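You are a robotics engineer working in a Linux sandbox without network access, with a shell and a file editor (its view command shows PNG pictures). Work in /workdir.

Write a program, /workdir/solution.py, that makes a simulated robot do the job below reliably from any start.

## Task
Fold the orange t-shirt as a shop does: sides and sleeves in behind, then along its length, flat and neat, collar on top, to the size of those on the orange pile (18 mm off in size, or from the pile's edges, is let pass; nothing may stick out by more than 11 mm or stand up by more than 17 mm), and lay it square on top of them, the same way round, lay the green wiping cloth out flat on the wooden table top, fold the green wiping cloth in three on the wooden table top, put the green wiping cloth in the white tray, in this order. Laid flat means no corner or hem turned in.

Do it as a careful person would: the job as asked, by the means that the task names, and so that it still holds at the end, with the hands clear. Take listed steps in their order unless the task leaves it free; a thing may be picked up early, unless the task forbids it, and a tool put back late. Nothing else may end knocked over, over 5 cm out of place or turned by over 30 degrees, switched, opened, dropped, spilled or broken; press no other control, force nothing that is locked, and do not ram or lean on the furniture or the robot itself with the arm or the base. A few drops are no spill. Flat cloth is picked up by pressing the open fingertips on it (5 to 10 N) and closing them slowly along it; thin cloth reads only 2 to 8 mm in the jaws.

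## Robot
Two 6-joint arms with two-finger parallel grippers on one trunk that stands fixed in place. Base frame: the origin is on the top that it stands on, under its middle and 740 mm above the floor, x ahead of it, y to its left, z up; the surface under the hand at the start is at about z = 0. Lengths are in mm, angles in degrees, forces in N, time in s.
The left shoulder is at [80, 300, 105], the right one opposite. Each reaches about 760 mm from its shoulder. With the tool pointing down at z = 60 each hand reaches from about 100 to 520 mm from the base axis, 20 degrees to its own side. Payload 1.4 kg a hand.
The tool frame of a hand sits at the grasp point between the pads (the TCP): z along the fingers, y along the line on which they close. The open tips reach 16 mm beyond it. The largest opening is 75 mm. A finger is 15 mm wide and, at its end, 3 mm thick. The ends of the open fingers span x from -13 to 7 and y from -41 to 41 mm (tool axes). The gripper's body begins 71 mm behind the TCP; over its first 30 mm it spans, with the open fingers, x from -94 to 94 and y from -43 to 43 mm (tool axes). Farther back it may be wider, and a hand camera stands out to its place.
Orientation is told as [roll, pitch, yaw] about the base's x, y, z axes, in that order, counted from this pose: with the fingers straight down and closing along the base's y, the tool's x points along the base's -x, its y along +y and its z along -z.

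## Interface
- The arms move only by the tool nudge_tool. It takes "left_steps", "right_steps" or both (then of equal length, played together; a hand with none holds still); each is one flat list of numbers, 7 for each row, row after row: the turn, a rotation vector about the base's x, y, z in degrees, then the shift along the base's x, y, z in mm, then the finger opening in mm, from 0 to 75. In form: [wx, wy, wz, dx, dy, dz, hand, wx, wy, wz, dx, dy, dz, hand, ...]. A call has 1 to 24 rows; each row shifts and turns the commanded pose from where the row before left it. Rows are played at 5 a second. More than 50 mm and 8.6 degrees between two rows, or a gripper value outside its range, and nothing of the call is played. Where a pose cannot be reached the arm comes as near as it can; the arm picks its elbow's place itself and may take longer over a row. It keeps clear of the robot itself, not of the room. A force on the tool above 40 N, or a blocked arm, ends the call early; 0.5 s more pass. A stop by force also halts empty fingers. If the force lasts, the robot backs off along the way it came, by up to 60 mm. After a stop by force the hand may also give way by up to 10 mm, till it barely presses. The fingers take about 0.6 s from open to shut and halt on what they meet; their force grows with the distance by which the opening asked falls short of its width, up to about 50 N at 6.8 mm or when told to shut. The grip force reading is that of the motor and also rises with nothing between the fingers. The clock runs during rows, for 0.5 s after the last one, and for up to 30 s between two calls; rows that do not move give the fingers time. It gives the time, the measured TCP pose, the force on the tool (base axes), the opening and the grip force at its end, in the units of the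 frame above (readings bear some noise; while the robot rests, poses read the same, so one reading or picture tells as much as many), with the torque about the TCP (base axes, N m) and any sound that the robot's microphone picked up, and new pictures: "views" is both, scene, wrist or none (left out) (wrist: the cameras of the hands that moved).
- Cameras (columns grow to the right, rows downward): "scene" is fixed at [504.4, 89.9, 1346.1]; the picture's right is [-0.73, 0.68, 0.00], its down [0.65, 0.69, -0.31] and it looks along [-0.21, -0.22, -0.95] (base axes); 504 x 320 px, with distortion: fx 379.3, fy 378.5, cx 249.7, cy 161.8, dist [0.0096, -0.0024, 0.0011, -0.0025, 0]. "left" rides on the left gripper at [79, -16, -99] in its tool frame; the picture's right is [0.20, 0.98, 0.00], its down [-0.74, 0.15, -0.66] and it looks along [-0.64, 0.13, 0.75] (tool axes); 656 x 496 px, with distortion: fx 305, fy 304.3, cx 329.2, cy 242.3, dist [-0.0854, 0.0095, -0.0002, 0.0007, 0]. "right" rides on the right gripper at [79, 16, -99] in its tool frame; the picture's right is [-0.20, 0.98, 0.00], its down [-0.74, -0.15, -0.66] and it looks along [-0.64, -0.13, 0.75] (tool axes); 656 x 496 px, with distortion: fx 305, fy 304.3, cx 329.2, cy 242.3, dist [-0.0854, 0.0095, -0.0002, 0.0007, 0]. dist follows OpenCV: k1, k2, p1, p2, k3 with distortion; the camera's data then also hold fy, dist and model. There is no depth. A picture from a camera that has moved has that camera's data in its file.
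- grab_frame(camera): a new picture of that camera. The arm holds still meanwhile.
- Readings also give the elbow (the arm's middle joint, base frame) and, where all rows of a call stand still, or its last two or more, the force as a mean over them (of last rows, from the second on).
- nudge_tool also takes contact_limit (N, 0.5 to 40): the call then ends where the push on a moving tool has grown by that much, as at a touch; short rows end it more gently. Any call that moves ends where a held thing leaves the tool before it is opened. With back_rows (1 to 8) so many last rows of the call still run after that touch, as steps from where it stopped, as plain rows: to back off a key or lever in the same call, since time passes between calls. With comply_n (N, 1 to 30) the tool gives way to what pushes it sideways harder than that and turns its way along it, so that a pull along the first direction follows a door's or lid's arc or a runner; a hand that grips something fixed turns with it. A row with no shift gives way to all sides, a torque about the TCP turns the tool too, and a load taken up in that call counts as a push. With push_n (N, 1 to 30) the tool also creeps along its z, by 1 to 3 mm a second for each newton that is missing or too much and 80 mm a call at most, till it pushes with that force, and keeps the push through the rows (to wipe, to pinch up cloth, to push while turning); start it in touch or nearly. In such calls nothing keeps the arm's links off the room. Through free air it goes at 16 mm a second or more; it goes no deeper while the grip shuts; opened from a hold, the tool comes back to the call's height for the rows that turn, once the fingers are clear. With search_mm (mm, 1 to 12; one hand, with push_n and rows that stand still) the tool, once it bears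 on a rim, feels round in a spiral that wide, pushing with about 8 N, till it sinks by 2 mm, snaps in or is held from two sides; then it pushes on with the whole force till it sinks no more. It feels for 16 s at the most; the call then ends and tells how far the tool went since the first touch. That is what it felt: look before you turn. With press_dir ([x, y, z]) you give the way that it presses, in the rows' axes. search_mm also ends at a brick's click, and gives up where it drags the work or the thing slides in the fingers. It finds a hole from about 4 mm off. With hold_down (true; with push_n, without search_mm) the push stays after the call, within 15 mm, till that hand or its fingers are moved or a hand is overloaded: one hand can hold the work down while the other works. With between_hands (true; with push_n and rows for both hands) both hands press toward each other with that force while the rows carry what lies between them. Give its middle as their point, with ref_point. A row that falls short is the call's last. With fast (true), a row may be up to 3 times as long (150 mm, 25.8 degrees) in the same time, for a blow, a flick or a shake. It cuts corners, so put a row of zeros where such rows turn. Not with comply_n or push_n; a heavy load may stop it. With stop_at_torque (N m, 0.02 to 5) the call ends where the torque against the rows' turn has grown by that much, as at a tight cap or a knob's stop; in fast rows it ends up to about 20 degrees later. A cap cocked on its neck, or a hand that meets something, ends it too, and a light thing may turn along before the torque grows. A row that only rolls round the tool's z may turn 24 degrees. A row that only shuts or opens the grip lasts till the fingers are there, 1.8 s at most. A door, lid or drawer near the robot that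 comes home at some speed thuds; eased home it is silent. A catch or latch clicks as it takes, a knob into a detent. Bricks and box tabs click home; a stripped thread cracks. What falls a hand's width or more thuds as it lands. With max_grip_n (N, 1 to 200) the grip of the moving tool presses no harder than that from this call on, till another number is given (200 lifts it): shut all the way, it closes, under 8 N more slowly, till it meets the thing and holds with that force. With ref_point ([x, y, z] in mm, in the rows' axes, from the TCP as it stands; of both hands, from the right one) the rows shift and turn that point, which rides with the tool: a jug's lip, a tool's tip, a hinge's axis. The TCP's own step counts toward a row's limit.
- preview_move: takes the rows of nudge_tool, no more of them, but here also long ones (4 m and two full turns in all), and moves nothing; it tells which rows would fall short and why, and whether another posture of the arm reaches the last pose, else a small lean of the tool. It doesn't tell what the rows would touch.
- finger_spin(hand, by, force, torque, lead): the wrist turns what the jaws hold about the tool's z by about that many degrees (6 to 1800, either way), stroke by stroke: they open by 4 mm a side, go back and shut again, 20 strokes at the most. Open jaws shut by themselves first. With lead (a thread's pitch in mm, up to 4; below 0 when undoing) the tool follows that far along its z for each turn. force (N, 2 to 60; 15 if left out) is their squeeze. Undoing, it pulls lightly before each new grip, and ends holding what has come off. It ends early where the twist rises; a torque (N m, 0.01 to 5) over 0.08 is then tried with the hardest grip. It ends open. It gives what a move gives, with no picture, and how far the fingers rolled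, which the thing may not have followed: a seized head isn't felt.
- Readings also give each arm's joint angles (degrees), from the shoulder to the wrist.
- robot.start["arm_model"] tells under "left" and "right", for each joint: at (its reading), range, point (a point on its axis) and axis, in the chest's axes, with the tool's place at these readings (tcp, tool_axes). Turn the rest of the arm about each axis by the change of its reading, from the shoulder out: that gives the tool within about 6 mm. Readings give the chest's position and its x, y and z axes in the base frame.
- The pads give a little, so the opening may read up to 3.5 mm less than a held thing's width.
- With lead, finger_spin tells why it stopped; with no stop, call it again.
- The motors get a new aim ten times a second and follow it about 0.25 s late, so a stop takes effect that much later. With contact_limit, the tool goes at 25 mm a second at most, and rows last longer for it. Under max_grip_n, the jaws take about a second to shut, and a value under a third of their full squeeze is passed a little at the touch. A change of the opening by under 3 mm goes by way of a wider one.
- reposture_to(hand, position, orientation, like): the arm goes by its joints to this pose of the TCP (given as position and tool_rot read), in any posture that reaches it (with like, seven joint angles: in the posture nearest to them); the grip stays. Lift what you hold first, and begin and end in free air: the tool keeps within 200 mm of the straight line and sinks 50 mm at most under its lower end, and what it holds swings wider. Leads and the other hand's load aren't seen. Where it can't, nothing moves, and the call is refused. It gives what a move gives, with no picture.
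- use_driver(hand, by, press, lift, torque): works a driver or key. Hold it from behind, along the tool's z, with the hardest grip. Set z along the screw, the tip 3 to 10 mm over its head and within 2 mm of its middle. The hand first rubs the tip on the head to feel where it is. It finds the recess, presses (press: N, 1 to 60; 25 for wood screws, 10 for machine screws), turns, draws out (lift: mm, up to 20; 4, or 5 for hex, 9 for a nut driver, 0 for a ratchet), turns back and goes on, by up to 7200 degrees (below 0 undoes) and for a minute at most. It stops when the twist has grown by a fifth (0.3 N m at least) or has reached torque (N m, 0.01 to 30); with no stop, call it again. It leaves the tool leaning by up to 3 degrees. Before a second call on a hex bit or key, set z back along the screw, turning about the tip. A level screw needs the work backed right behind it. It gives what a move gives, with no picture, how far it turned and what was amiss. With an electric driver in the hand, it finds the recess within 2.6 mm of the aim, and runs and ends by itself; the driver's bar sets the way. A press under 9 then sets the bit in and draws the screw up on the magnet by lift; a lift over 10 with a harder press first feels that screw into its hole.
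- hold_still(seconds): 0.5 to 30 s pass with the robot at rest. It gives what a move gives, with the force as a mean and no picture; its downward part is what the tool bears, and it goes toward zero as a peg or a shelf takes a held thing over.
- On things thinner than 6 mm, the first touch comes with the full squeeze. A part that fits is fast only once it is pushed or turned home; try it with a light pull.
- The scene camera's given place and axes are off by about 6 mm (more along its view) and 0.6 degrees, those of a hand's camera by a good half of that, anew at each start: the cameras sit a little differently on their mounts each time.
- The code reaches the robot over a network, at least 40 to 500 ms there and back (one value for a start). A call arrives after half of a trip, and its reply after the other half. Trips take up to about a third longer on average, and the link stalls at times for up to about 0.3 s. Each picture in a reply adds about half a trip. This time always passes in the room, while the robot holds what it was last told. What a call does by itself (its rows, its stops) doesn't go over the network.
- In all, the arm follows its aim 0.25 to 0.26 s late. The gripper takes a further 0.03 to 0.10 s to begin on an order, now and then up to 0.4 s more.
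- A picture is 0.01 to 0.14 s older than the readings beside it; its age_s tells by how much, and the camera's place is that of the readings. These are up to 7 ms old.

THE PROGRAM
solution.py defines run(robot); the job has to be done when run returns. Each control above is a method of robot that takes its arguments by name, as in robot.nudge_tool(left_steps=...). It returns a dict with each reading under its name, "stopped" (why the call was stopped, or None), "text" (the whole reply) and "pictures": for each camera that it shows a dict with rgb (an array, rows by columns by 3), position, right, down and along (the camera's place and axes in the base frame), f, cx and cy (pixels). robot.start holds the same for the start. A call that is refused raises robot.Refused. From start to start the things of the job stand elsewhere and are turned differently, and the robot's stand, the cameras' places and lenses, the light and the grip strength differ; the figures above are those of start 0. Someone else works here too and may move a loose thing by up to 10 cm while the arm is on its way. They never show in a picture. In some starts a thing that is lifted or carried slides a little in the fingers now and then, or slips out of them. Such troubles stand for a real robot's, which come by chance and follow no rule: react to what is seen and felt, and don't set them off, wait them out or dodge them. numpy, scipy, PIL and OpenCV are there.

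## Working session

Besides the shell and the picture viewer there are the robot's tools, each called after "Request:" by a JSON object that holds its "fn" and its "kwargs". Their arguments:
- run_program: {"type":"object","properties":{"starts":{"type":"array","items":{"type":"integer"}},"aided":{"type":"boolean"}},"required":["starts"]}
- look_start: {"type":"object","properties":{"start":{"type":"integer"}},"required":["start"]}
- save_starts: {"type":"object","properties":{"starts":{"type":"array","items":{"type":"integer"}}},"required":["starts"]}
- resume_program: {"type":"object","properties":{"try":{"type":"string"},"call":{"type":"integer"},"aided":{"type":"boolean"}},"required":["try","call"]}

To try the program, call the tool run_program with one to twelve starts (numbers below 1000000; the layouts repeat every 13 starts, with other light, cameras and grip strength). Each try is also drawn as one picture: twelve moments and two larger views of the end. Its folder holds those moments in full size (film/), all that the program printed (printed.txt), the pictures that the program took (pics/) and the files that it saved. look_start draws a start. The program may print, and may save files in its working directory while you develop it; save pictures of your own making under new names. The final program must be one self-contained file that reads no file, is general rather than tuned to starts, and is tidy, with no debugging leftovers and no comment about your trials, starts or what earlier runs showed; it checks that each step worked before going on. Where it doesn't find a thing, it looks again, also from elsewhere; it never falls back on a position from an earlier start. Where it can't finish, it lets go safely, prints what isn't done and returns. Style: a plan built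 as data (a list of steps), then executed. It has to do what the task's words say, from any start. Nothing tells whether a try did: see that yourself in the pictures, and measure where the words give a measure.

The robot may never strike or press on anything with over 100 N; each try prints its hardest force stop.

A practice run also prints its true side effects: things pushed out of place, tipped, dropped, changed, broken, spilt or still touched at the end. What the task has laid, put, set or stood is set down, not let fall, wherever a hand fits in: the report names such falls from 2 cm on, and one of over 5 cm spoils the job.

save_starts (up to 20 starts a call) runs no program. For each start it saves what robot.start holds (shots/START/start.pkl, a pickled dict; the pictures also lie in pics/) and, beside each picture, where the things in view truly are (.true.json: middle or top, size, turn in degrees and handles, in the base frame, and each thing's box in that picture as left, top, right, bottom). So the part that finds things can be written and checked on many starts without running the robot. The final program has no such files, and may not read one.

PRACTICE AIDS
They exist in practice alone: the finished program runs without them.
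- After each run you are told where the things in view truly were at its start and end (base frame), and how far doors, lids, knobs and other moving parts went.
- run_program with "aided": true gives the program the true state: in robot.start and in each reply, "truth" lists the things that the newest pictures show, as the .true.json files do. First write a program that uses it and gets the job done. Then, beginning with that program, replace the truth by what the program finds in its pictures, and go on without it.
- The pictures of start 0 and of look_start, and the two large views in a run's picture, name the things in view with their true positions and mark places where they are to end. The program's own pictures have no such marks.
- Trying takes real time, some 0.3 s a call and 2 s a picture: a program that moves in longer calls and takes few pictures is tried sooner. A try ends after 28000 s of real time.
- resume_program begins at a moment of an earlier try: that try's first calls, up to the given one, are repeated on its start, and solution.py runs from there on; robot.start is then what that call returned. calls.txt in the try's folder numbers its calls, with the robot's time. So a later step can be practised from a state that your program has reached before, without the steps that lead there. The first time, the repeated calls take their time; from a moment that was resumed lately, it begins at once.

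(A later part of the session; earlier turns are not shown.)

View /workdir/runs/042_start121/film.png

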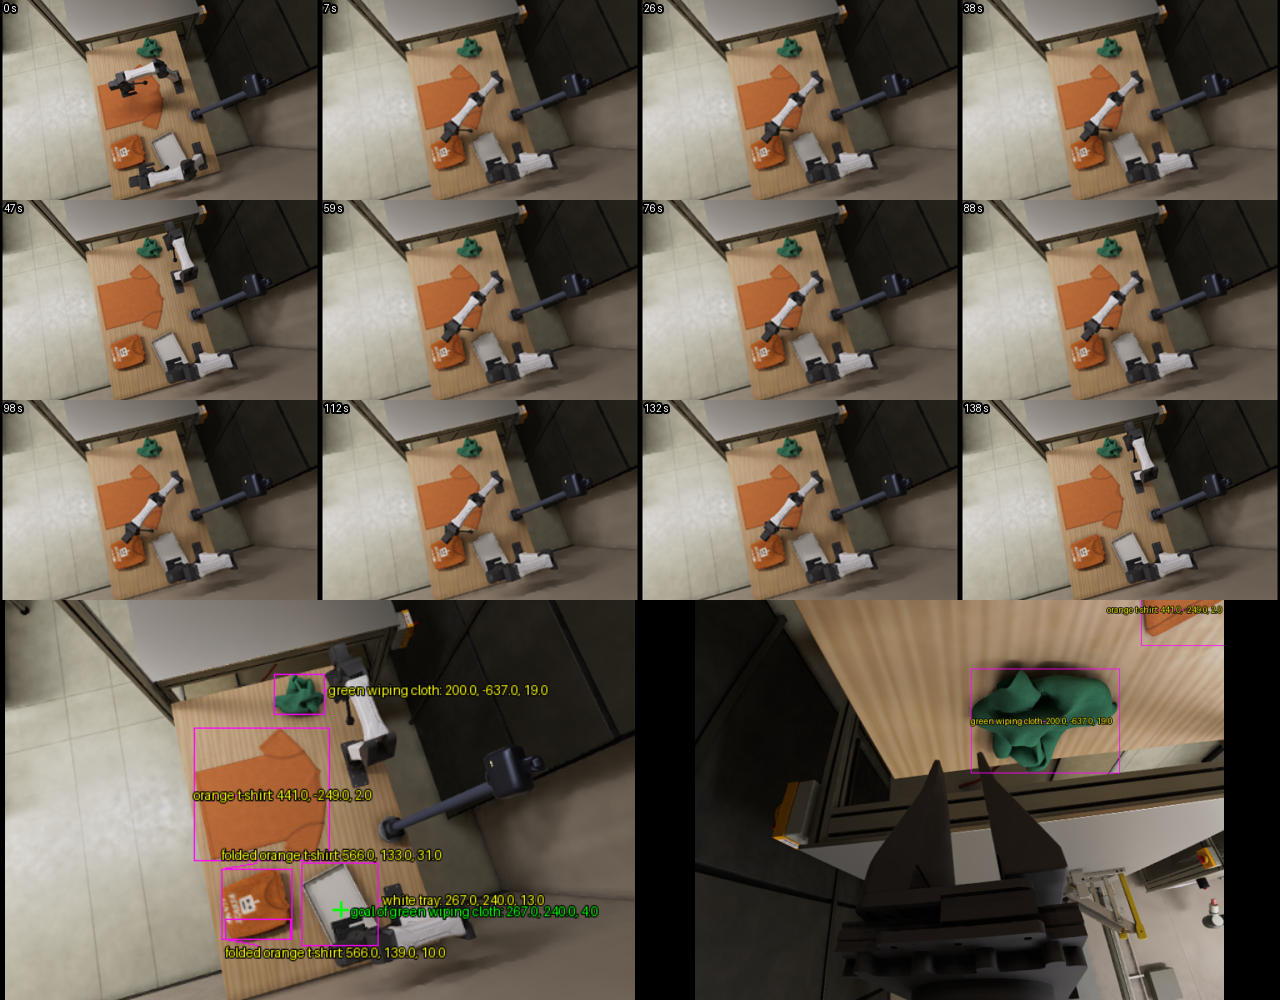

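```bash
cd /workdir; cat src/e_hand.py; cat src/h_plan.py
```

```text
# ---------------------------------------------------------------- handling

HOVER = 42.0
HELD = 0.6
HANDED = {"left": 1, "right": -1}
FREE_TABLE = np.array([380.0, -230.0])


class Setback(Exception):
    """A step did not work out; it may be tried again."""


def check(condition, otherwise):
    if not condition:
        raise Setback(otherwise)


def ease(t):
    return (1 - math.cos(math.pi * t)) / 2


def seek(rig, finder, what, parking=PARKED):
    """What `finder` makes of the first view in which it finds the thing."""
    for picture in rig.views(parking):
        found = finder(picture)
        if found is not None:
            return found
        log("not found", what)  #dev
    raise Setback(what + " is not in sight")


def edge_near(points, xy, normal):
    """The point next to xy on the edge that faces `normal`; None if the points show no edge there."""
    frame = Frame(xy, normal)
    local = frame.local(points)
    near = local[(np.abs(local[:, 1]) < 14) & (np.abs(local[:, 0]) < 30), 0]
    return frame.place(np.median(near), 0) if len(near) >= 5 else None


class Touch(NamedTuple):
    """How to pinch a kind of cloth.

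    The outer finger starts `outside` the edge. The hand rolls, by up to `scoop` degrees, so that the inner finger is `thickness`
    above the outer one. It presses down with `force`, and inward with `lead` against the outer finger's friction. A good hold
    reads `least` or more; after a poor one, the hand bites `deeper`.
    """

    outside: float
    thickness: float
    scoop: float
    force: float = 6.0
    lead: float = 0.0
    least: float = HELD
    deeper: float = 4.0


class Grip:
    """A pinch: the inner finger rests `bite` inside an edge point, and the outer one comes to it against `normal`."""

    def __init__(self, edge, normal, bite, heading, touch):
        self.edge, self.normal, self.bite, self.heading, self.touch = np.array(edge), normal, bite, heading, touch
        self.view, self.within, self.least_lean = np.zeros(2), 260.0, 0
        self.pose, self.shift, self.tilt = None, None, None

    @property
    def span(self):
        return min(self.bite + self.touch.outside, 74)

    @property
    def jaws(self):
        """Where the jaws meet, on the map."""
        return self.edge - self.bite * along(self.normal)

    def deepen(self):
        self.bite = min(self.bite + self.touch.deeper, 66)

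    def axes(self, lean, roll):
        """The hand's axes, rolled so that the inner finger rises."""
        return tool_axes(self.heading, lean, -np.sign(along(self.heading + 90) @ along(self.normal)) * roll)

    def posed(self, rig, side, share=0.0, height=0.0):
        """The pose with the fingers shut by a share of their span, and the lower one at a height above the table."""
        opening, (lean, least) = self.span * (1 - share), self.tilt
        roll = np.clip(math.degrees(math.asin(np.clip(self.touch.thickness / max(opening, 1), -1, 1))), -self.touch.scoop, self.touch.scoop)
        tool = self.axes(lean, max(roll, least) if least else roll)
        xy = self.jaws - self.shift + opening / 2 * np.linalg.norm(tool[:2, 1]) * along(self.normal)
        return Pose(at_height(xy, rig.contact(side, xy) + height + abs(tool[2, 1]) * opening / 2), tool, opening)

    def locate(self, sighting, patch):
        """The edge point as a close look shows it, if it does."""
        return edge_near(sighting.cast(patch.level)[0], self.edge, self.normal)


class SideGrip(Grip):
    """A grip on the edge of an oblong that lies on that hand's side; the hand is turned by `skew` from the oblong's heading."""

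    def __init__(self, patch, frame, u, side, bite, touch, skew=0.0):
        sign = HANDED[side]
        self.outward = frame.heading + 90 * sign
        super().__init__(frame.place(u, sign * side_of(patch, frame, u, sign)), self.outward + skew, bite, frame.heading + skew, touch)

    def locate(self, sighting, patch):
        return edge_near(sighting.cast(patch.level)[0], self.edge, self.outward)


class CornerGrip(SideGrip):
    """A side grip that lies `back` from the oblong's near end, which is at u; the hand looks at it from nearer that end."""

    def __init__(self, patch, frame, u, side, back, bite, touch, skew=0.0):
        super().__init__(patch, frame, u + max(back, 45), side, bite, touch, skew)
        self.ahead, self.back = frame.axes[0], back
        self.edge = self.edge - max(45 - back, 0) * self.ahead
        self.view, self.within = -max(back - 25, 0) * self.ahead, 160.0

    def locate(self, sighting, patch):
        points = sighting.cast(patch.level)[0]
        edge = edge_near(points, self.edge + 12 * self.ahead, self.outward)
        if edge is None:
            return None
        end = edge_near(points, edge - 24 * along(self.outward) - (self.back + 12) * self.ahead, heading_of(-self.ahead))
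        return edge + (-3 if end is None else (end - edge) @ self.ahead + self.back) * self.ahead


class MiddleGrip(Grip):
    """A grip with both fingers on the cloth."""

    def locate(self, sighting, patch):
        return self.edge


class TipGrip(Grip):
    """A grip on a tip that points toward `pointing`: the inner finger rests as near it as leaves `margin` of cloth all round."""

    def __init__(self, patch, xy, pointing, normal, heading, touch, margin):
        super().__init__(xy, normal, 0.0, heading, touch)
        self.tip, self.pointing, self.margin = xy, pointing, margin
        self.edge = self.place_on(patch)

    def deepen(self):
        self.tip, self.margin = self.tip - 7 * along(self.pointing), max(self.margin + 5, 26)

    def place_on(self, patch):
        near = patch.points[np.linalg.norm(patch.points - self.tip + 20 * along(self.pointing), axis=1) < 26]
        if len(near) < 30:
            return None
        depth = np.minimum(8 - patch.distance(near), self.margin - patch.distance(near + self.margin * along(self.normal)))
        near = near[depth >= min(self.margin, depth.max() - 1)]
        reach = near @ along(self.pointing) - 0.3 * np.abs((near - self.tip) @ along(self.pointing + 90))
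        spot, steps = near[reach > reach.max() - 1.5].mean(axis=0), np.arange(12.0, 61)
        self.bite = steps[np.argmax((patch.distance(spot + np.outer(steps, along(self.normal))) > 0) | (steps == 60))]
        return spot + self.bite * along(self.normal)

    def locate(self, sighting, patch):
        seen = sighting.close_up(patch, self.tip)
        return seen and self.place_on(seen)


def sight(rig, side, colour):
    hand = rig.read(side)
    return Sighting(rig.look(side), colour, hand, *rig.offsets.at(side, hand.tip), 0.6 * rig.contact(side, hand.tip), rig.droop(hand))


def learn(rig, side, sighting):
    """Keeps what a sighting tells of the map, unless it fits badly or is so far off that the thing must have moved."""
    expected, doubt = rig.offsets.at(side, sighting.pivot)
    log("reg", side, sighting.pivot, "pred", expected, round(doubt), sighting.error, round(sighting.fit, 2))  #dev
    if sighting.fit > 0.6 and np.linalg.norm(sighting.shift - expected) < 3 * doubt:
        rig.offsets.add(side, sighting.pivot[:2] + sighting.shift, sighting.shift)


def carry(rig, paths, **options):
    """Moves hands that hold cloth, and makes sure that they still do."""
    stop = rig.move(paths, **options)
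    show(rig, "carry", paths)  #dev
    there = all(np.linalg.norm(rig.read(side).tip - path[-1].tip) < 60 for side, path in paths.items())
    check(stop is None or there and "blocked" in stop, stop)
    check(all(rig.read(side).opening > HELD for side in paths), "the cloth slipped from the fingers")


def settle(rig, goals, ahead, level=False):
    """Corrects the hands for what their readings lag behind the goals, along the direction `ahead` and, with `level`, in height."""
    ways = np.array([at_height(along(ahead), 0), UP * level])
    for _ in range(2):
        lag = {side: np.clip(ways @ (rig.read(side).tip - goal.tip), -15, 15) for side, goal in goals.items()}
        if np.abs(list(lag.values())).max() > 2.5:
            rig.move({side: [rig.aim[side].shifted(-lag[side] @ ways)] for side in goals}, speed=80)
            show(rig, "settled", goals)  #dev


def pinching_tilt(rig, side, grip):
    """The least lean and roll with which a hand reaches a grip, and their margin. For thin cloth it does not roll."""
    arm, xy = rig.arms[side], rig.offsets.to_arm(side, grip.jaws)
    rolls = range(0, 46, 5) if grip.touch.scoop >= 10 else [0]
    best, most = None, -math.inf
    for lean, roll in sorted(((lean, roll) for lean in range(grip.least_lean, 52, 3) for roll in rolls), key=lambda tilt: math.hypot(*tilt)):
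        tool, shut = (grip.axes(lean, angle) for angle in (roll, max(roll, grip.touch.scoop)))
        room = min(min(margin, 119 - abs(q[5])) for q, margin in (arm.solve(at_height(xy, HOVER + 8), tool), arm.solve(at_height(xy, 5), shut)))
        if room > most:
            room = min(room, rig.headroom(side, Pose(at_height(xy, 0), shut)) - 3)
        if room > most:
            best, most = (lean, roll), room
        if most > 5:
            break
    return best, most


def pinch(rig, patch, grips, sure=True):
    """Takes hold of a cloth with one hand or both; a hand that catches too little tries again: deeper, harder and rolled otherwise."""
    for thicker in (-1.5, 3, -1.5, None):
        close_on(rig, patch, grips, sure)
        grips = {side: grip for side, grip in grips.items() if rig.read(side).opening < (grip.touch.least if thicker else HELD)}
        if not grips:
            return
        log("MISS", list(grips))  #dev
        let_go(rig, {side: grip.normal for side, grip in grips.items()}, 22, 8)
        for grip in grips.values():
            grip.deepen()
            grip.touch = grip.touch._replace(thickness=grip.touch.thickness + (thicker or 0), force=grip.touch.force + 1)
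    raise Setback("the fingers shut on nothing")


def home_in(rig, patch, grips, sure):
    """Brings each hand over its grip's place, and corrects that by a look from close by."""
    for side, grip in grips.items():
        grip.shift, grip.tilt = rig.offsets.at(side, grip.jaws)[0], pinching_tilt(rig, side, grip)[0]
    stop = rig.travel({side: grip.posed(rig, side, 0, HOVER).shifted(at_height(grip.view, 0)) for side, grip in grips.items()}, 36)
    show(rig, "above", grips)  #dev
    check(stop is None, stop)
    for side, grip in grips.items():
        sighting = sight(rig, side, patch.colour)
        align(patch, [sighting], grip.within)
        if sure:
            learn(rig, side, sighting)
        edge = grip.locate(sighting, patch)
        log("edge", side, type(grip).__name__, grip.edge, edge, "bite", grip.bite, "head", round(grip.heading), "tilt", grip.tilt, "normal", round(grip.normal), "fit", round(sighting.fit, 2), sighting.error)  #dev
        expected, doubt = rig.offsets.at(side, sighting.pivot)
        near = np.linalg.norm(sighting.shift - expected) < 25 + 3 * doubt
        check(near and (edge is not None or sighting.fit > 0.6), "the cloth is not where it was seen")
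        grip.edge, grip.shift = grip.edge if edge is None else edge, sighting.shift


def come_down(rig, grips, share):
    """Lowers the hands till they nearly touch. Gives how far each one's reading lags sideways behind its aim."""
    rig.move({side: [grip.posed(rig, side, share, 28), grip.posed(rig, side, share, 14)] for side, grip in grips.items()})
    return {side: np.clip(rig.read(side).tip - rig.aim[side].tip, -12, 12) * [1, 1, 0] for side in grips}


def close_on(rig, patch, grips, sure):
    """Presses and shuts the fingers at each grip's place, and leaves that pose in the grip. After a stop it goes on more gently."""
    def pressed(side, share, effort):
        grip = grips[side]
        lead = -grip.touch.lead * min(4 * share, 1) * along(grip.normal)
        return rig.pressing(side, grip.posed(rig, side, share).shifted(-lag[side]), effort * grip.touch.force, lead)

    def shutting(side, effort):
        done = np.clip(1 - rig.read(side).opening / grips[side].span, 0, 1)
        return [pressed(side, share, effort) for share in np.linspace(done, 1, math.ceil(grips[side].span * (1 - done) / 5 + 1e-6) + 1)[1:]]

    home_in(rig, patch, grips, sure)
    lag = come_down(rig, grips, 0)
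    rig.move({side: [pressed(side, 0, effort) for effort in (0, 0.15, 0.45, 0.8)] for side in grips})
    show(rig, "press", grips)  #dev
    for effort in (1.0, 0.8, 0.6, 0.4, 0.2):
        stop = rig.move({side: shutting(side, effort) for side in grips}, speed=400)
        show(rig, "shut", grips)  #dev
        if stop is None:
            break
    for side, grip in grips.items():
        if stop is None:
            rig.touched(side)
        grip.pose = grip.posed(rig, side, 1)
    rig.move({side: [grip.pose.shifted(8 * UP)] for side, grip in grips.items()})
    show(rig, "held", grips)  #dev


def let_go(rig, ways, opening=22.0, slide=30.0):
    """Opens each hand, its lower finger staying put, and draws it away: first level toward the heading given, then up."""
    def path(side):
        start, way = rig.aim[side], at_height(along(ways[side]), 0)
        rise = abs(start.tool[2, 1]) * opening / 2
        return [start.shifted(way + rise * UP, opening), start.shifted(slide * way + (rise + 2) * UP, opening),
                start.shifted((slide + 6) * way + 55 * UP, opening)]

    if rig.move({side: path(side) for side in ways}, grip_speed=60, speed=120):
        rig.move({side: path(side) for side in ways}, grip_speed=60, speed=120)
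    show(rig, "free", ways)  #dev


def put_down(rig):
    """Lowers whatever the hands hold to the free part of the table, lets go, and raises the hands."""
    def bring(sides, shift, z):
        return rig.move({side: [rig.tilted(side, rig.aim[side].tip[:2] + shift, z, rig.aim[side].tool)] for side in sides})

    shut = [side for side in SIDES if rig.aim[side].opening < 5]
    holding = [side for side in shut if rig.read(side).opening > HELD]
    if holding:
        middle = np.mean([rig.aim[side].tip for side in shut], axis=0)
        if middle[1] > -60 or middle[2] > 150:
            bring(shut, 0, 340)
            bring(shut, FREE_TABLE - middle[:2], 340)
        for _ in range(3):
            if bring(shut, 0, 20) is None:
                break
            bring(shut, FREE_TABLE - np.mean([rig.aim[side].tip[:2] for side in shut], axis=0), 120)
        let_go(rig, {side: 90 * HANDED[side] for side in holding})
    low = [side for side in SIDES if rig.aim[side].tip[2] < 120]
    if low:
        rig.move({side: [rig.tilted(side, rig.aim[side].tip[:2], 125, rig.aim[side].tool, 22)] for side in low})


def slide(rig, side, stations, speed):
    """Presses shut fingertips on a cloth and draws it over the table, through stations of a map point and a heading."""
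    spots = [(rig.offsets.to_arm(side, xy), heading) for xy, heading in stations]
    poses = [rig.tilted(side, xy, rig.contact(side, xy), tool_axes(heading), 0) for xy, heading in spots]
    stop = rig.travel({side: poses[0].shifted(55 * UP)})
    stop = stop or rig.move({side: [poses[0]] + [rig.pressing(side, pose, 5.0) for pose in poses] + [poses[-1].shifted(55 * UP)]}, speed=speed)
    show(rig, "slid", [side])  #dev
    check(stop is None, stop)


def held_tool(side, heading, spin=0.0, tilt=0.0):
    """A hand on a side edge, turned about the upright by `spin` and leaning outward by `tilt`."""
    return turn(at_height(along(heading), 0), -HANDED[side] * tilt) @ tool_axes(heading + spin)


def pitched(tool, heading, degrees):
    """The axes with the fingertips swung toward a heading."""
    return turn(at_height(along(heading + 90), 0), -degrees) @ tool


class Berth:
    """Where a folded cloth is to lie: on a block at the height `top`, `aside` from its middle. The grippers keep above `rim`."""

    def __init__(self, block, top, rim, aside):
        self.block, self.top, self.rim, self.aside, self.shifts = block, top, rim, aside, {}

    def pose(self, rig, side, u, v, z, tool):
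        """A pose whose place and axes are given in the block's frame."""
        xy, tool = self.block.frame.place(u + self.aside[0], v + self.aside[1]), turn(UP, self.block.frame.heading) @ tool
        shift = rig.offsets.at(side, xy)[0] + self.shifts.get(side, 0)
        return rig.tilted(side, xy - shift, self.top + z + rig.contact(side, xy), tool, 0)

    def survey(self, rig, u, vs):
        """Each of the hands in `vs` looks at a corner of the block from just above it."""
        high, low = ({side: self.pose(rig, side, u, v, z, tool_axes(0)).shifted(0, 60) for side, v in vs.items()}
                     for z in (90, self.rim - self.top + 18))
        stop = rig.travel(high) or rig.move({side: [pose] for side, pose in low.items()})
        show(rig, "survey")  #dev
        check(stop is None, stop)
        sightings = {side: sight(rig, side, self.block.colour) for side in vs}
        rig.move({side: [pose] for side, pose in high.items()}, speed=400)
        shifts = {}
        for side, sighting in sightings.items():
            align(self.block, [sighting], 160, np.full(3, 1e-3))
            if sighting.fit > 0.5:
                shifts[side] = sighting.shift - rig.offsets.at(side, sighting.pivot)[0]
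            log("block", side, self.block.pose, "gp", rig.offsets.at(side, sighting.pivot)[0], sighting.error, round(sighting.fit, 2), [(t["centre"], t["yaw"]) for t in rig.reply.get("truth", []) if t["name"].startswith(("folded", "white"))])  #dev
        check(shifts, "the place for the cloth is not where it was seen")
        mean = np.mean(list(shifts.values()), axis=0)
        self.shifts = {side: (shifts.get(side, mean) + mean) / 2 for side in SIDES}


def hand_over(rig, grips, frame, length, berth, drag, tools):
    """Lifts a folded cloth by its near end till it hangs, sets its far end on the berth and draws it out from there.

    The far end is set down `drag` beyond its place. `tools` are the axes that the hands take on the way, in the cloth's frame.
    """
    tension, drop = 6.0, 14.0
    local = {side: frame.local(grip.jaws) + [0, tension * HANDED[side]] for side, grip in grips.items()}
    hang = length / 2 - np.mean([at[0] for at in local.values()])
    log("jaws", local, "hang", round(hang))  #dev

    def lifted(side, share, z):
        start = grips[side].pose
        xy = start.tip[:2] + [0.6 * hang * share ** 2, tension * HANDED[side]] @ frame.axes
        return rig.tilted(side, xy, z, start.toward(Pose(start.tip, turn(UP, frame.heading) @ tools[side], 0), share).tool, 0)

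    def laid(side, ahead, z):
        return berth.pose(rig, side, local[side][0] + ahead, local[side][1], z, tools[side])

    def reached(pose):
        return rig.arms["right"].solve(pose.tip, pose.tool)[1] > 4

    carry(rig, {side: [lifted(side, share, 15 + share * hang) for share in (0.12, 0.3, 0.5, 0.75, 1)]
                + [lifted(side, 1, berth.rim + hang + 25)] for side in grips}, speed=170)
    rig.obstacles[berth.block] = berth.rim
    while drag > -20 and not reached(laid("right", hang + drag, hang + 10)):
        drag -= 4
    log("drag", drag)  #dev
    carry(rig, {side: [laid(side, hang + drag - 8, hang + berth.rim - berth.top + 20), laid(side, hang + drag, hang + 10)]
                for side in grips}, speed=170)
    path = [*np.linspace((hang + min(drag - 18, -4), hang - 14), (40, drop + 20), 7), (14, drop + 5), (0, drop)]
    carry(rig, {side: [laid(side, ahead, z) for ahead, z in path] for side in grips}, speed=130)
    settle(rig, {side: laid(side, 0, drop) for side in grips}, berth.block.frame.heading)


def pat(rig, side, poses, force):
    """Presses the fingertips straight down at each of the poses in turn. Tells why it stopped early, else None."""
    path = []
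    for pose in poses:
        above = pose.shifted(75 * UP)
        path += [above, above, pose.shifted(22 * UP)] + [rig.pressing(side, pose, force * share) for share in (0, 0.4, 1, 1, 0.3)]
        path += [pose.shifted(12 * UP), above, above]
    stop = rig.travel({side: path[0]}) or rig.move({side: path[1:]}, speed=350)
    show(rig, "patted", [side])  #dev
    return stop


# ---------------------------------------------------------------- the plan

class Step(NamedTuple):
    """What is to be reached, how, how to see that it is, and, if the next step can undo it, how to see that it still is."""

    aim: str
    act: Callable
    done: Callable
    tries: int = 3
    kept: Callable = None


PLAN = [
    Step("fold the shirt's left side in", partial(fold_side, sign=1, drop=15), partial(side_is_in, sign=1)),
    Step("fold the shirt's right side in", partial(fold_side, sign=-1, drop=22), partial(side_is_in, sign=-1)),
    Step("bring the shirt within reach of both hands", swing_strip, strip_in_reach, 4, strip_in_reach),
    Step("fold the shirt along its length", fold_length, is_halved),
    Step("turn the shirt the same way round as the pile", turn_round, is_turned),
    Step("lay the shirt on the pile", stack, is_stacked),
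    Step("lay the green cloth out flat", lay_flat, lies_flat, 30, lies_spread),
    Step("fold the green cloth's near third in", partial(fold_over, way=1, share=1 / 3), partial(lies_folded, share=2 / 3), 5, partial(lies_folded, share=2 / 3)),
    Step("bring the green cloth's far end within reach", draw_near, partial(folded_in_reach, share=2 / 3), 6, partial(folded_in_reach, share=2 / 3)),
    Step("fold the green cloth's far third in", partial(fold_over, way=-1, share=1 / 2), partial(lies_folded, share=1 / 3), 5, partial(lies_folded, share=1 / 3)),
    Step("bring the green cloth within reach of both hands", draw_near, partial(folded_in_reach, share=1 / 3), 6, partial(folded_in_reach, share=1 / 3)),
    Step("put the green cloth in the tray", into_tray, is_in_tray, 5),
]

# An outline of an unexpected shape can leave a measurement with no points; that counts as a setback too.
TROUBLES = (Setback, ValueError, IndexError)
TROUBLES = (Setback,)  #dev


def holds(test, rig, job):
    try:
        return test(rig, job)
    except (*TROUBLES, rig.robot.Refused):
        return False


def attempt(step, rig, job):
    log("STEP", step.aim, "call", rig.robot.n, "t", rig.reply["clock"])  #dev
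    print(f"At {rig.reply['clock']:.0f} s: {step.aim}")
    try:
        step.act(rig, job)
    except (*TROUBLES, rig.robot.Refused) as trouble:
        print(f"  setback: {trouble}")
        log("SETBACK", trouble)  #dev
        put_down(rig)


def execute(plan, rig, job):
    """Works through the steps and gives those that are not done.

    It goes back to a step that has come undone, and to the first one that can be done anew when a later one has used up its tries.
    """
    index, tries = 0, [0] * len(plan)
    while index < len(plan):
        if holds(plan[index].done, rig, job):
            index += 1
        elif index and plan[index - 1].kept and not holds(plan[index - 1].kept, rig, job):
            index -= 1
        else:
            if tries[index] == plan[index].tries:
                while index and plan[index - 1].kept:
                    tries[index], index = 0, index - 1
            if tries[index] == plan[index].tries:
                break
            tries[index] += 1
            attempt(plan[index], rig, job)
    return plan[index:]


def run(robot):
    rig = Rig(robot)
    left_over = execute(PLAN, rig, Job())
    put_down(rig)
    rig.park()
    print("Not done: " + "; ".join(step.aim for step in left_over) if left_over else "All steps are done.")
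```

```bash
cd /workdir; cat src/f_shirt.py
```

```text
# --------------------------------------------------------------- the shirt

PILE_OUTLINE = ((122, 88), (100, 96), (50, 103), (-10, 107), (-75, 108), (-102, 98), (-120, 84))
PILE_TOP, PACKET_THICKNESS = 41.0, 24.0
STRIP_Z, PACKET_Z = 7.0, 10.0
HALF_WIDTH = 97.0
CUFF = Touch(outside=12, thickness=3, scoop=10)
SHOULDER = Touch(outside=10, thickness=6, scoop=15, force=5)
PACKET = Touch(outside=12, thickness=13, scoop=25, lead=2, least=4.7, deeper=8)


class Job:
    """What is known so far about the things on the table."""

    def __init__(self):
        self.pile = Block("orange", PILE_OUTLINE, 6.0, 33.0)
        self.shirt_at = self.axis = self.green_at = self.mat = self.tray = None
        self.stacked, self.efforts, self.lays = False, 0, []


def find_shirt(rig, job, level):
    """The shirt's patch on the table map; the pile is found along with it."""
    pile = job.pile

    def shirt_in(picture):
        eye = picture.position
        above = eye[:2] + (TABLE.points().reshape(-1, 2) - eye[:2]) * (eye[2] - pile.level) / (eye[2] - level)
        clear = pile.pose is None or pile.distance(above, eye, pile.pose).reshape(TABLE.shape) > 5
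        found = picture.patches("orange", level, 100000 if job.shirt_at is None else 30000, clear)
        near = [patch for patch in found if job.shirt_at is None or np.linalg.norm(patch.centre - job.shirt_at) < 200]
        return near[0] if near else None

    def pile_in(picture):
        inside = picture.mapped(picture.score["orange"] > 0, pile.level) & (shirt.field > 12)
        before = pile.pose
        if pile.search(inside, picture.mapped(picture.wood, pile.level) & ~inside, np.arange(-42, 43, 3)) < 0.25:
            pile.pose = before
            return None
        align(pile, [Sighting(picture, "orange")])
        return pile

    shirt = seek(rig, shirt_in, "the shirt")
    job.shirt_at = shirt.centre
    rig.obstacles[seek(rig, pile_in, "the pile")] = PILE_TOP
    return shirt


def find_axis(rig, job, sign):
    """The shirt, and its axis: from its symmetry while it is spread, later from its folded left edge if that has moved."""
    shirt = find_shirt(rig, job, CLOTH_Z)
    axis, misfit = shirt_frame(shirt) if sign > 0 else (job.axis, 0)
    if sign < 0:
        top = axis.local(shirt.outline)[:, 0].min()
        offset, slope = fit_line([(u, side_of(shirt, axis, top + u, 1) - HALF_WIDTH - 4) for u in np.linspace(70, 440, 12)])
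        if max(abs(top), abs(offset), abs(offset + 480 * slope)) > 22:
            axis = Frame(axis.place(top, offset), axis.heading + math.degrees(slope))
    if job.axis is None or misfit < 3.5 and (sign < 0 or cuff_of(shirt, axis, sign)):
        job.axis = axis
    return shirt, job.axis


def side_is_in(rig, job, sign):
    shirt, axis = find_axis(rig, job, sign)
    log("side", sign, axis.origin, round(axis.heading, 1), profile(shirt, axis))  #dev
    return (axis.local(shirt.outline)[:, 1] * sign).max() < HALF_WIDTH + 26


def fold_edge(rig, line, sign):
    """Offset and slope of a side fold's edge from its line, outward; None if the arm hides too much of it."""
    picture = rig.look("scene")
    local = line.local(picture.on_level(picture.edge_pixels("orange")[0], STRIP_Z)) * [1, sign]
    local = local[(local[:, 0] > 60) & (local[:, 0] < 470) & (np.abs(local[:, 1] - 8) < 38)]
    if len(local) < 18 or np.ptp(local[:, 0]) < 160:
        return None
    offset, slope = fit_line(local)
    return offset + 2, slope


def fold_side(rig, job, sign, drop):
    """Takes a sleeve by its cuff, or else what sticks out most, and lays it over in a low arc, which draws the side along."""
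    (shirt, axis), side, short = find_axis(rig, job, sign), "right", 18.0
    cuff, normal = cuff_of(shirt, axis, sign), axis.heading + 90 * sign
    edge = np.mean(cuff, axis=0) if cuff else shirt.outermost(normal)
    if cuff:
        normal = heading_of(cuff[1] - cuff[0]) + 90 * sign
    grip = Grip(edge, normal, 28, wrap(normal + 90, 180), CUFF)
    pinch(rig, shirt, {side: grip})

    line = Frame(axis.place(0, sign * HALF_WIDTH), axis.heading)
    u, v = line.local(grip.jaws)
    start, z = grip.pose.tip[:2], grip.pose.tip[2]
    end, inward = rig.offsets.to_arm(side, line.place(u, -sign * max(sign * v - short, 20))), -sign * line.axes[1]
    heading = wrap(2 * line.heading - grip.heading)

    def pose(xy, height, share=1.0):
        tool = tool_axes(grip.heading + wrap(heading - grip.heading) * share, 0, sign * 25 * min(1, 1.5 * share))
        return rig.tilted(side, xy, z + height, tool, 0)

    carry(rig, {side: [pose(start + (end - start) * ease(t), 10 + (drop - 3) * t + 0.38 * abs(v) * math.sin(math.pi * t), ease(t))
                       for t in np.linspace(0.1, 1, 10)]})
    for gain in (0.8, 1.0):
        edge = fold_edge(rig, line, sign)
        log("fold edge", edge)  #dev
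        if edge is None:
            end = end + inward * short * (gain < 1)
            break
        offset, slope = edge
        end = end + inward * np.clip(2 * gain * (offset + slope * u), -4, 45) - line.axes[0] * np.clip(1.6 * slope * abs(v), -20, 20)
        carry(rig, {side: [pose(end, drop + 7 * (gain < 1))]}, speed=80)
    rig.move({side: [pose(end, drop)]}, speed=80)
    let_go(rig, {side: heading - 90 * sign}, 20, 55)


def find_strip(rig, job):
    """The shirt with both sides in, its length and its width. The job's axis then runs from its collar to its hem."""
    strip = find_shirt(rig, job, STRIP_Z)
    frame, length, width = box_frame(strip, job.axis.heading)
    check(length > 420 and width < 2 * HALF_WIDTH + 45, "the shirt does not lie in a strip")
    job.axis = Frame(frame.place(-length / 2, 0), frame.heading)
    return strip, length, width


def strip_reach(rig, axis, length, width):
    """How near a strip's shoulder lies to the right arm, and how far its hem from the left one."""
    return (np.linalg.norm(axis.place(42, -width / 2 + 10) - rig.arms["right"].base[:2]),
            np.linalg.norm(axis.place(length - 45, width / 2 - 10) - rig.arms["left"].base[:2]))


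def strip_in_reach(rig, job):
    strip, length, width = find_strip(rig, job)
    near, far = strip_reach(rig, job.axis, length, width)
    log("strip", job.axis.origin, round(job.axis.heading, 1), round(length), round(width), "near", round(near), "far", round(far), profile(strip, job.axis))  #dev
    return near > 187 and far < 690


def swing_strip(rig, job):
    """Slides the hem end of the strip to the left, as far as the pile lets it, till both hands reach both of its ends."""
    _, length, width = find_strip(rig, job)
    pivot, pile = job.axis.place(0.15 * length, 0), job.pile
    for heading in np.arange(0, 24.0):
        goal = Frame(pivot - 0.15 * length * along(heading), heading)
        while strip_reach(rig, goal, length, width)[0] < 208:
            goal = Frame(goal.place(3, 0), heading)
        edge = np.array([goal.place(u, width / 2) for u in np.linspace(0, length, 12)])
        if pile.distance(edge, at_height(pile.pose, 1000), pile.pose).min() < 45 or strip_reach(rig, goal, length, width)[1] < 645:
            break
    start, end = (frame.place(0.75 * length, width / 2 - 25) for frame in (job.axis, goal))
    heading, way = rig.arms["right"].outward((start + end) / 2), end - start + 11 * unit(end - start)
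    slide(rig, "right", [(start + way * t, heading + (goal.heading - job.axis.heading) * t) for t in np.linspace(0, 1, 6)], 120)
    job.shirt_at = goal.place(length / 2, 0)


def hem_ahead(rig, side, frame, u, v):
    """How far beyond u a hand's camera sees the hem, by that hand's own readings; 0 if it does not see it."""
    sighting = sight(rig, side, "orange")
    local = (frame.local(sighting.cast(STRIP_Z)[0] - sighting.shift) - [u, v]) * [1, HANDED[side]]
    near = local[(local[:, 0] > -38) & (local[:, 0] < 170) & (local[:, 1] > -80) & (local[:, 1] < 8), 0]
    return float(np.median(near)) if len(near) >= 25 else 0.0


def fold_length(rig, job):
    """Both hands take the shoulders and lay them on the hem.

    If the hem seems farther off to the left hand than to the right one, the outstretched left arm hangs lower than it reads.
    """
    strip, length, _ = find_strip(rig, job)
    frame = job.axis
    grips = {side: CornerGrip(strip, frame, 0, side, 30, 20, SHOULDER._replace(lead=2.0 * (side == "left"))) for side in SIDES}
    for grip in grips.values():
        grip.view, grip.within = np.zeros(2), 260.0
    pinch(rig, strip, grips)
    local = {side: frame.local(grip.jaws) for side, grip in grips.items()}
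    middle = (side_of(strip, frame, length - 40, 1) - side_of(strip, frame, length - 40, -1)) / 2
    log("jaws", local, middle)  #dev
    hems = {side: rig.offsets.to_arm(side, frame.place(length, middle / 2 + local[side][1] - 2)) for side in SIDES}
    raised = 0.0

    def pose(side, t, lower=0.0):
        start, end = grips[side].pose.tip, hems[side] + (2 - local[side][0]) * frame.axes[0]
        xy = start[:2] + (end - start[:2]) * ease(t)
        z = rig.contact(side, xy) + 10 + 15 * t if side == "right" else 1.5 * rig.contact(side, xy) + 6 + 7 * t + raised
        z += 80 * max(math.sin(math.pi * t), 0) ** 0.7 - lower
        lean = 30 * min(1, 4 * t) * (1 if side == "right" else min(1, 2.5 * (1 - t) * (not lower)))
        tool = held_tool(side, frame.heading, HANDED[side] * 75 * min(1, 2 * t), lean)
        return rig.tilted(side, xy, z, tool, 0)

    carry(rig, {side: [pose(side, t) for t in np.linspace(0, 0.74, 11)[1:]] + [pose(side, 0.83, 22)] * 2 for side in SIDES}, speed=190)
    for limit in (24, 18):
        gaps = {side: hem_ahead(rig, side, frame, *frame.local(hems[side])) for side in SIDES}
        log("hem", gaps)  #dev
        sunk = max(gaps["left"] - gaps["right"] - 20, 0)
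        raised += min(0.45 * sunk, 40)
        for side, gap in gaps.items():
            hems[side] += np.clip(0.9 * (gap - sunk * (side == "left")), -limit, limit) * frame.axes[0]
        if max(map(abs, gaps.values())) < limit:
            break
        carry(rig, {side: [pose(side, 0.83, 22)] * 2 for side in SIDES}, speed=120)
    carry(rig, {side: [pose(side, 0.95, 4), pose(side, 1)] for side in SIDES}, speed=120)
    settle(rig, {side: pose(side, 1) for side in SIDES}, frame.heading)
    let_go(rig, {"left": frame.heading, "right": frame.heading - 45}, 30, 30)
    job.shirt_at = frame.place(0.75 * length, 0)


def find_packet(rig, job):
    """The shirt folded in half, its middle with the heading from fold to collar, its length and its width."""
    packet = find_shirt(rig, job, PACKET_Z).hull()
    frame, length, width = box_frame(packet, job.axis.heading)
    log("packet", frame.origin, round(frame.heading, 1), round(length), round(width), round(packet.area / length / width, 2))  #dev
    check(abs(length - job.pile.length) < 45 and abs(width - job.pile.width) < 40, "the shirt is not folded to the pile's size")
    return packet, frame, length, width


def is_halved(rig, job):
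    return bool(find_packet(rig, job))


def is_turned(rig, job):
    return abs(wrap(find_packet(rig, job)[1].heading - 190)) < 28


def turn_round(rig, job):
    """Presses on the packet's fold and tows it through a half circle, so that its collar end comes to face the robot."""
    (_, frame, length, _), radius = find_packet(rig, job), 170.0
    first = 180 + wrap(frame.heading - 90) + 90
    axle, goal = frame.place(28 + radius - length / 2, 0), np.array([378.0, min(-205.0, job.pile.pose[1] - 340)])
    course = heading_of(goal - axle) % 360
    if first > 240 or np.linalg.norm(goal - axle) < 60:
        course = first
    stations = [(axle, a) for a in np.linspace(first, course, 3)]
    stations += [(axle + (goal - axle) * t, course) for t in np.linspace(0.2, 1, 5)]
    stations += [(goal, a) for a in np.linspace(course, 384, 14)[1:]]
    try:
        slide(rig, "right", [(centre + radius * along(a), a - 268) for centre, a in stations], 200)
    finally:
        hand = rig.read("right")
        job.axis = Frame(hand.tip[:2], heading_of(hand.tool[:, 1]) - 10)
        job.shirt_at = job.axis.place(90, 0)


def flatten_pile(rig, job, berth):
    """The left hand pats down the corners of the shirt on the pile, or the nearest spots that it reaches."""
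    def spot(u, v):
        while np.linalg.norm(berth.pose(rig, "left", u, v, 8, tool_axes(0)).tip[:2] - rig.arms["left"].base[:2]) > 618 and u > 0:
            u -= 4
        return berth.pose(rig, "left", u, v, 8, tool_axes(0)).shifted(0, 20)

    rig.obstacles[job.pile] = PILE_TOP + 20
    for corners in ([(105, 77), (105, -71)], [(-71, -75), (-71, 83)]):
        if pat(rig, "left", [spot(u, v) for u, v in corners], 8):
            rig.move({"left": [rig.aim["left"].shifted(60 * UP)]})
    rig.obstacles[job.pile] = PILE_TOP + 40


def stack(rig, job):
    """Both hands lift the packet by its shoulders and hem, and draw it out on the pile. They bite deeper into a wide packet."""
    def grip_on(side, skew, back, share):
        depth = 34 + share * np.clip(width - 210, 0, 12)
        return CornerGrip(packet, frame, -length / 2, side, back, min(depth / math.cos(math.radians(skew)), 62), PACKET, skew)

    packet, frame, length, width = find_packet(rig, job)
    frame = Frame(frame.origin, frame.heading + 180)
    berth = Berth(job.pile, PILE_TOP, PILE_TOP + PACKET_THICKNESS / 2, (-20, -4))
    berth.survey(rig, -81, {"left": 100, "right": -75})
    grips = {"left": grip_on("left", 20, 40, 0.35), "right": grip_on("right", -45, 32, 0.7)}
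    pinch(rig, packet, grips, False)
    hand_over(rig, grips, frame, length, berth, 26, {side: turn(UP, -frame.heading) @ grip.pose.tool for side, grip in grips.items()})
    let_go(rig, {side: grip.normal - frame.heading + job.pile.frame.heading for side, grip in grips.items()}, 30, 25)
    job.stacked, rig.obstacles[job.pile] = True, PILE_TOP + 40
    rig.park({"right": -40})
    flatten_pile(rig, job, berth)


def is_stacked(rig, job):
    """Whether the shirt was laid on the pile, and nothing orange lies beside that."""
    if not job.stacked:
        return False
    pile = Block("orange", PILE_OUTLINE, 6.0, PILE_TOP + 0.7 * PACKET_THICKNESS)

    def spread(picture):
        found = [patch for patch in picture.patches("orange", pile.level, 3000) if np.linalg.norm(patch.centre - job.pile.pose[:2]) < 600]
        return max((pile.distance(patch.outline, picture.position, job.pile.pose).max() for patch in found), default=None)

    beyond = seek(rig, spread, "the pile")
    log("beyond the pile", round(beyond))  #dev
    return beyond < 40
```

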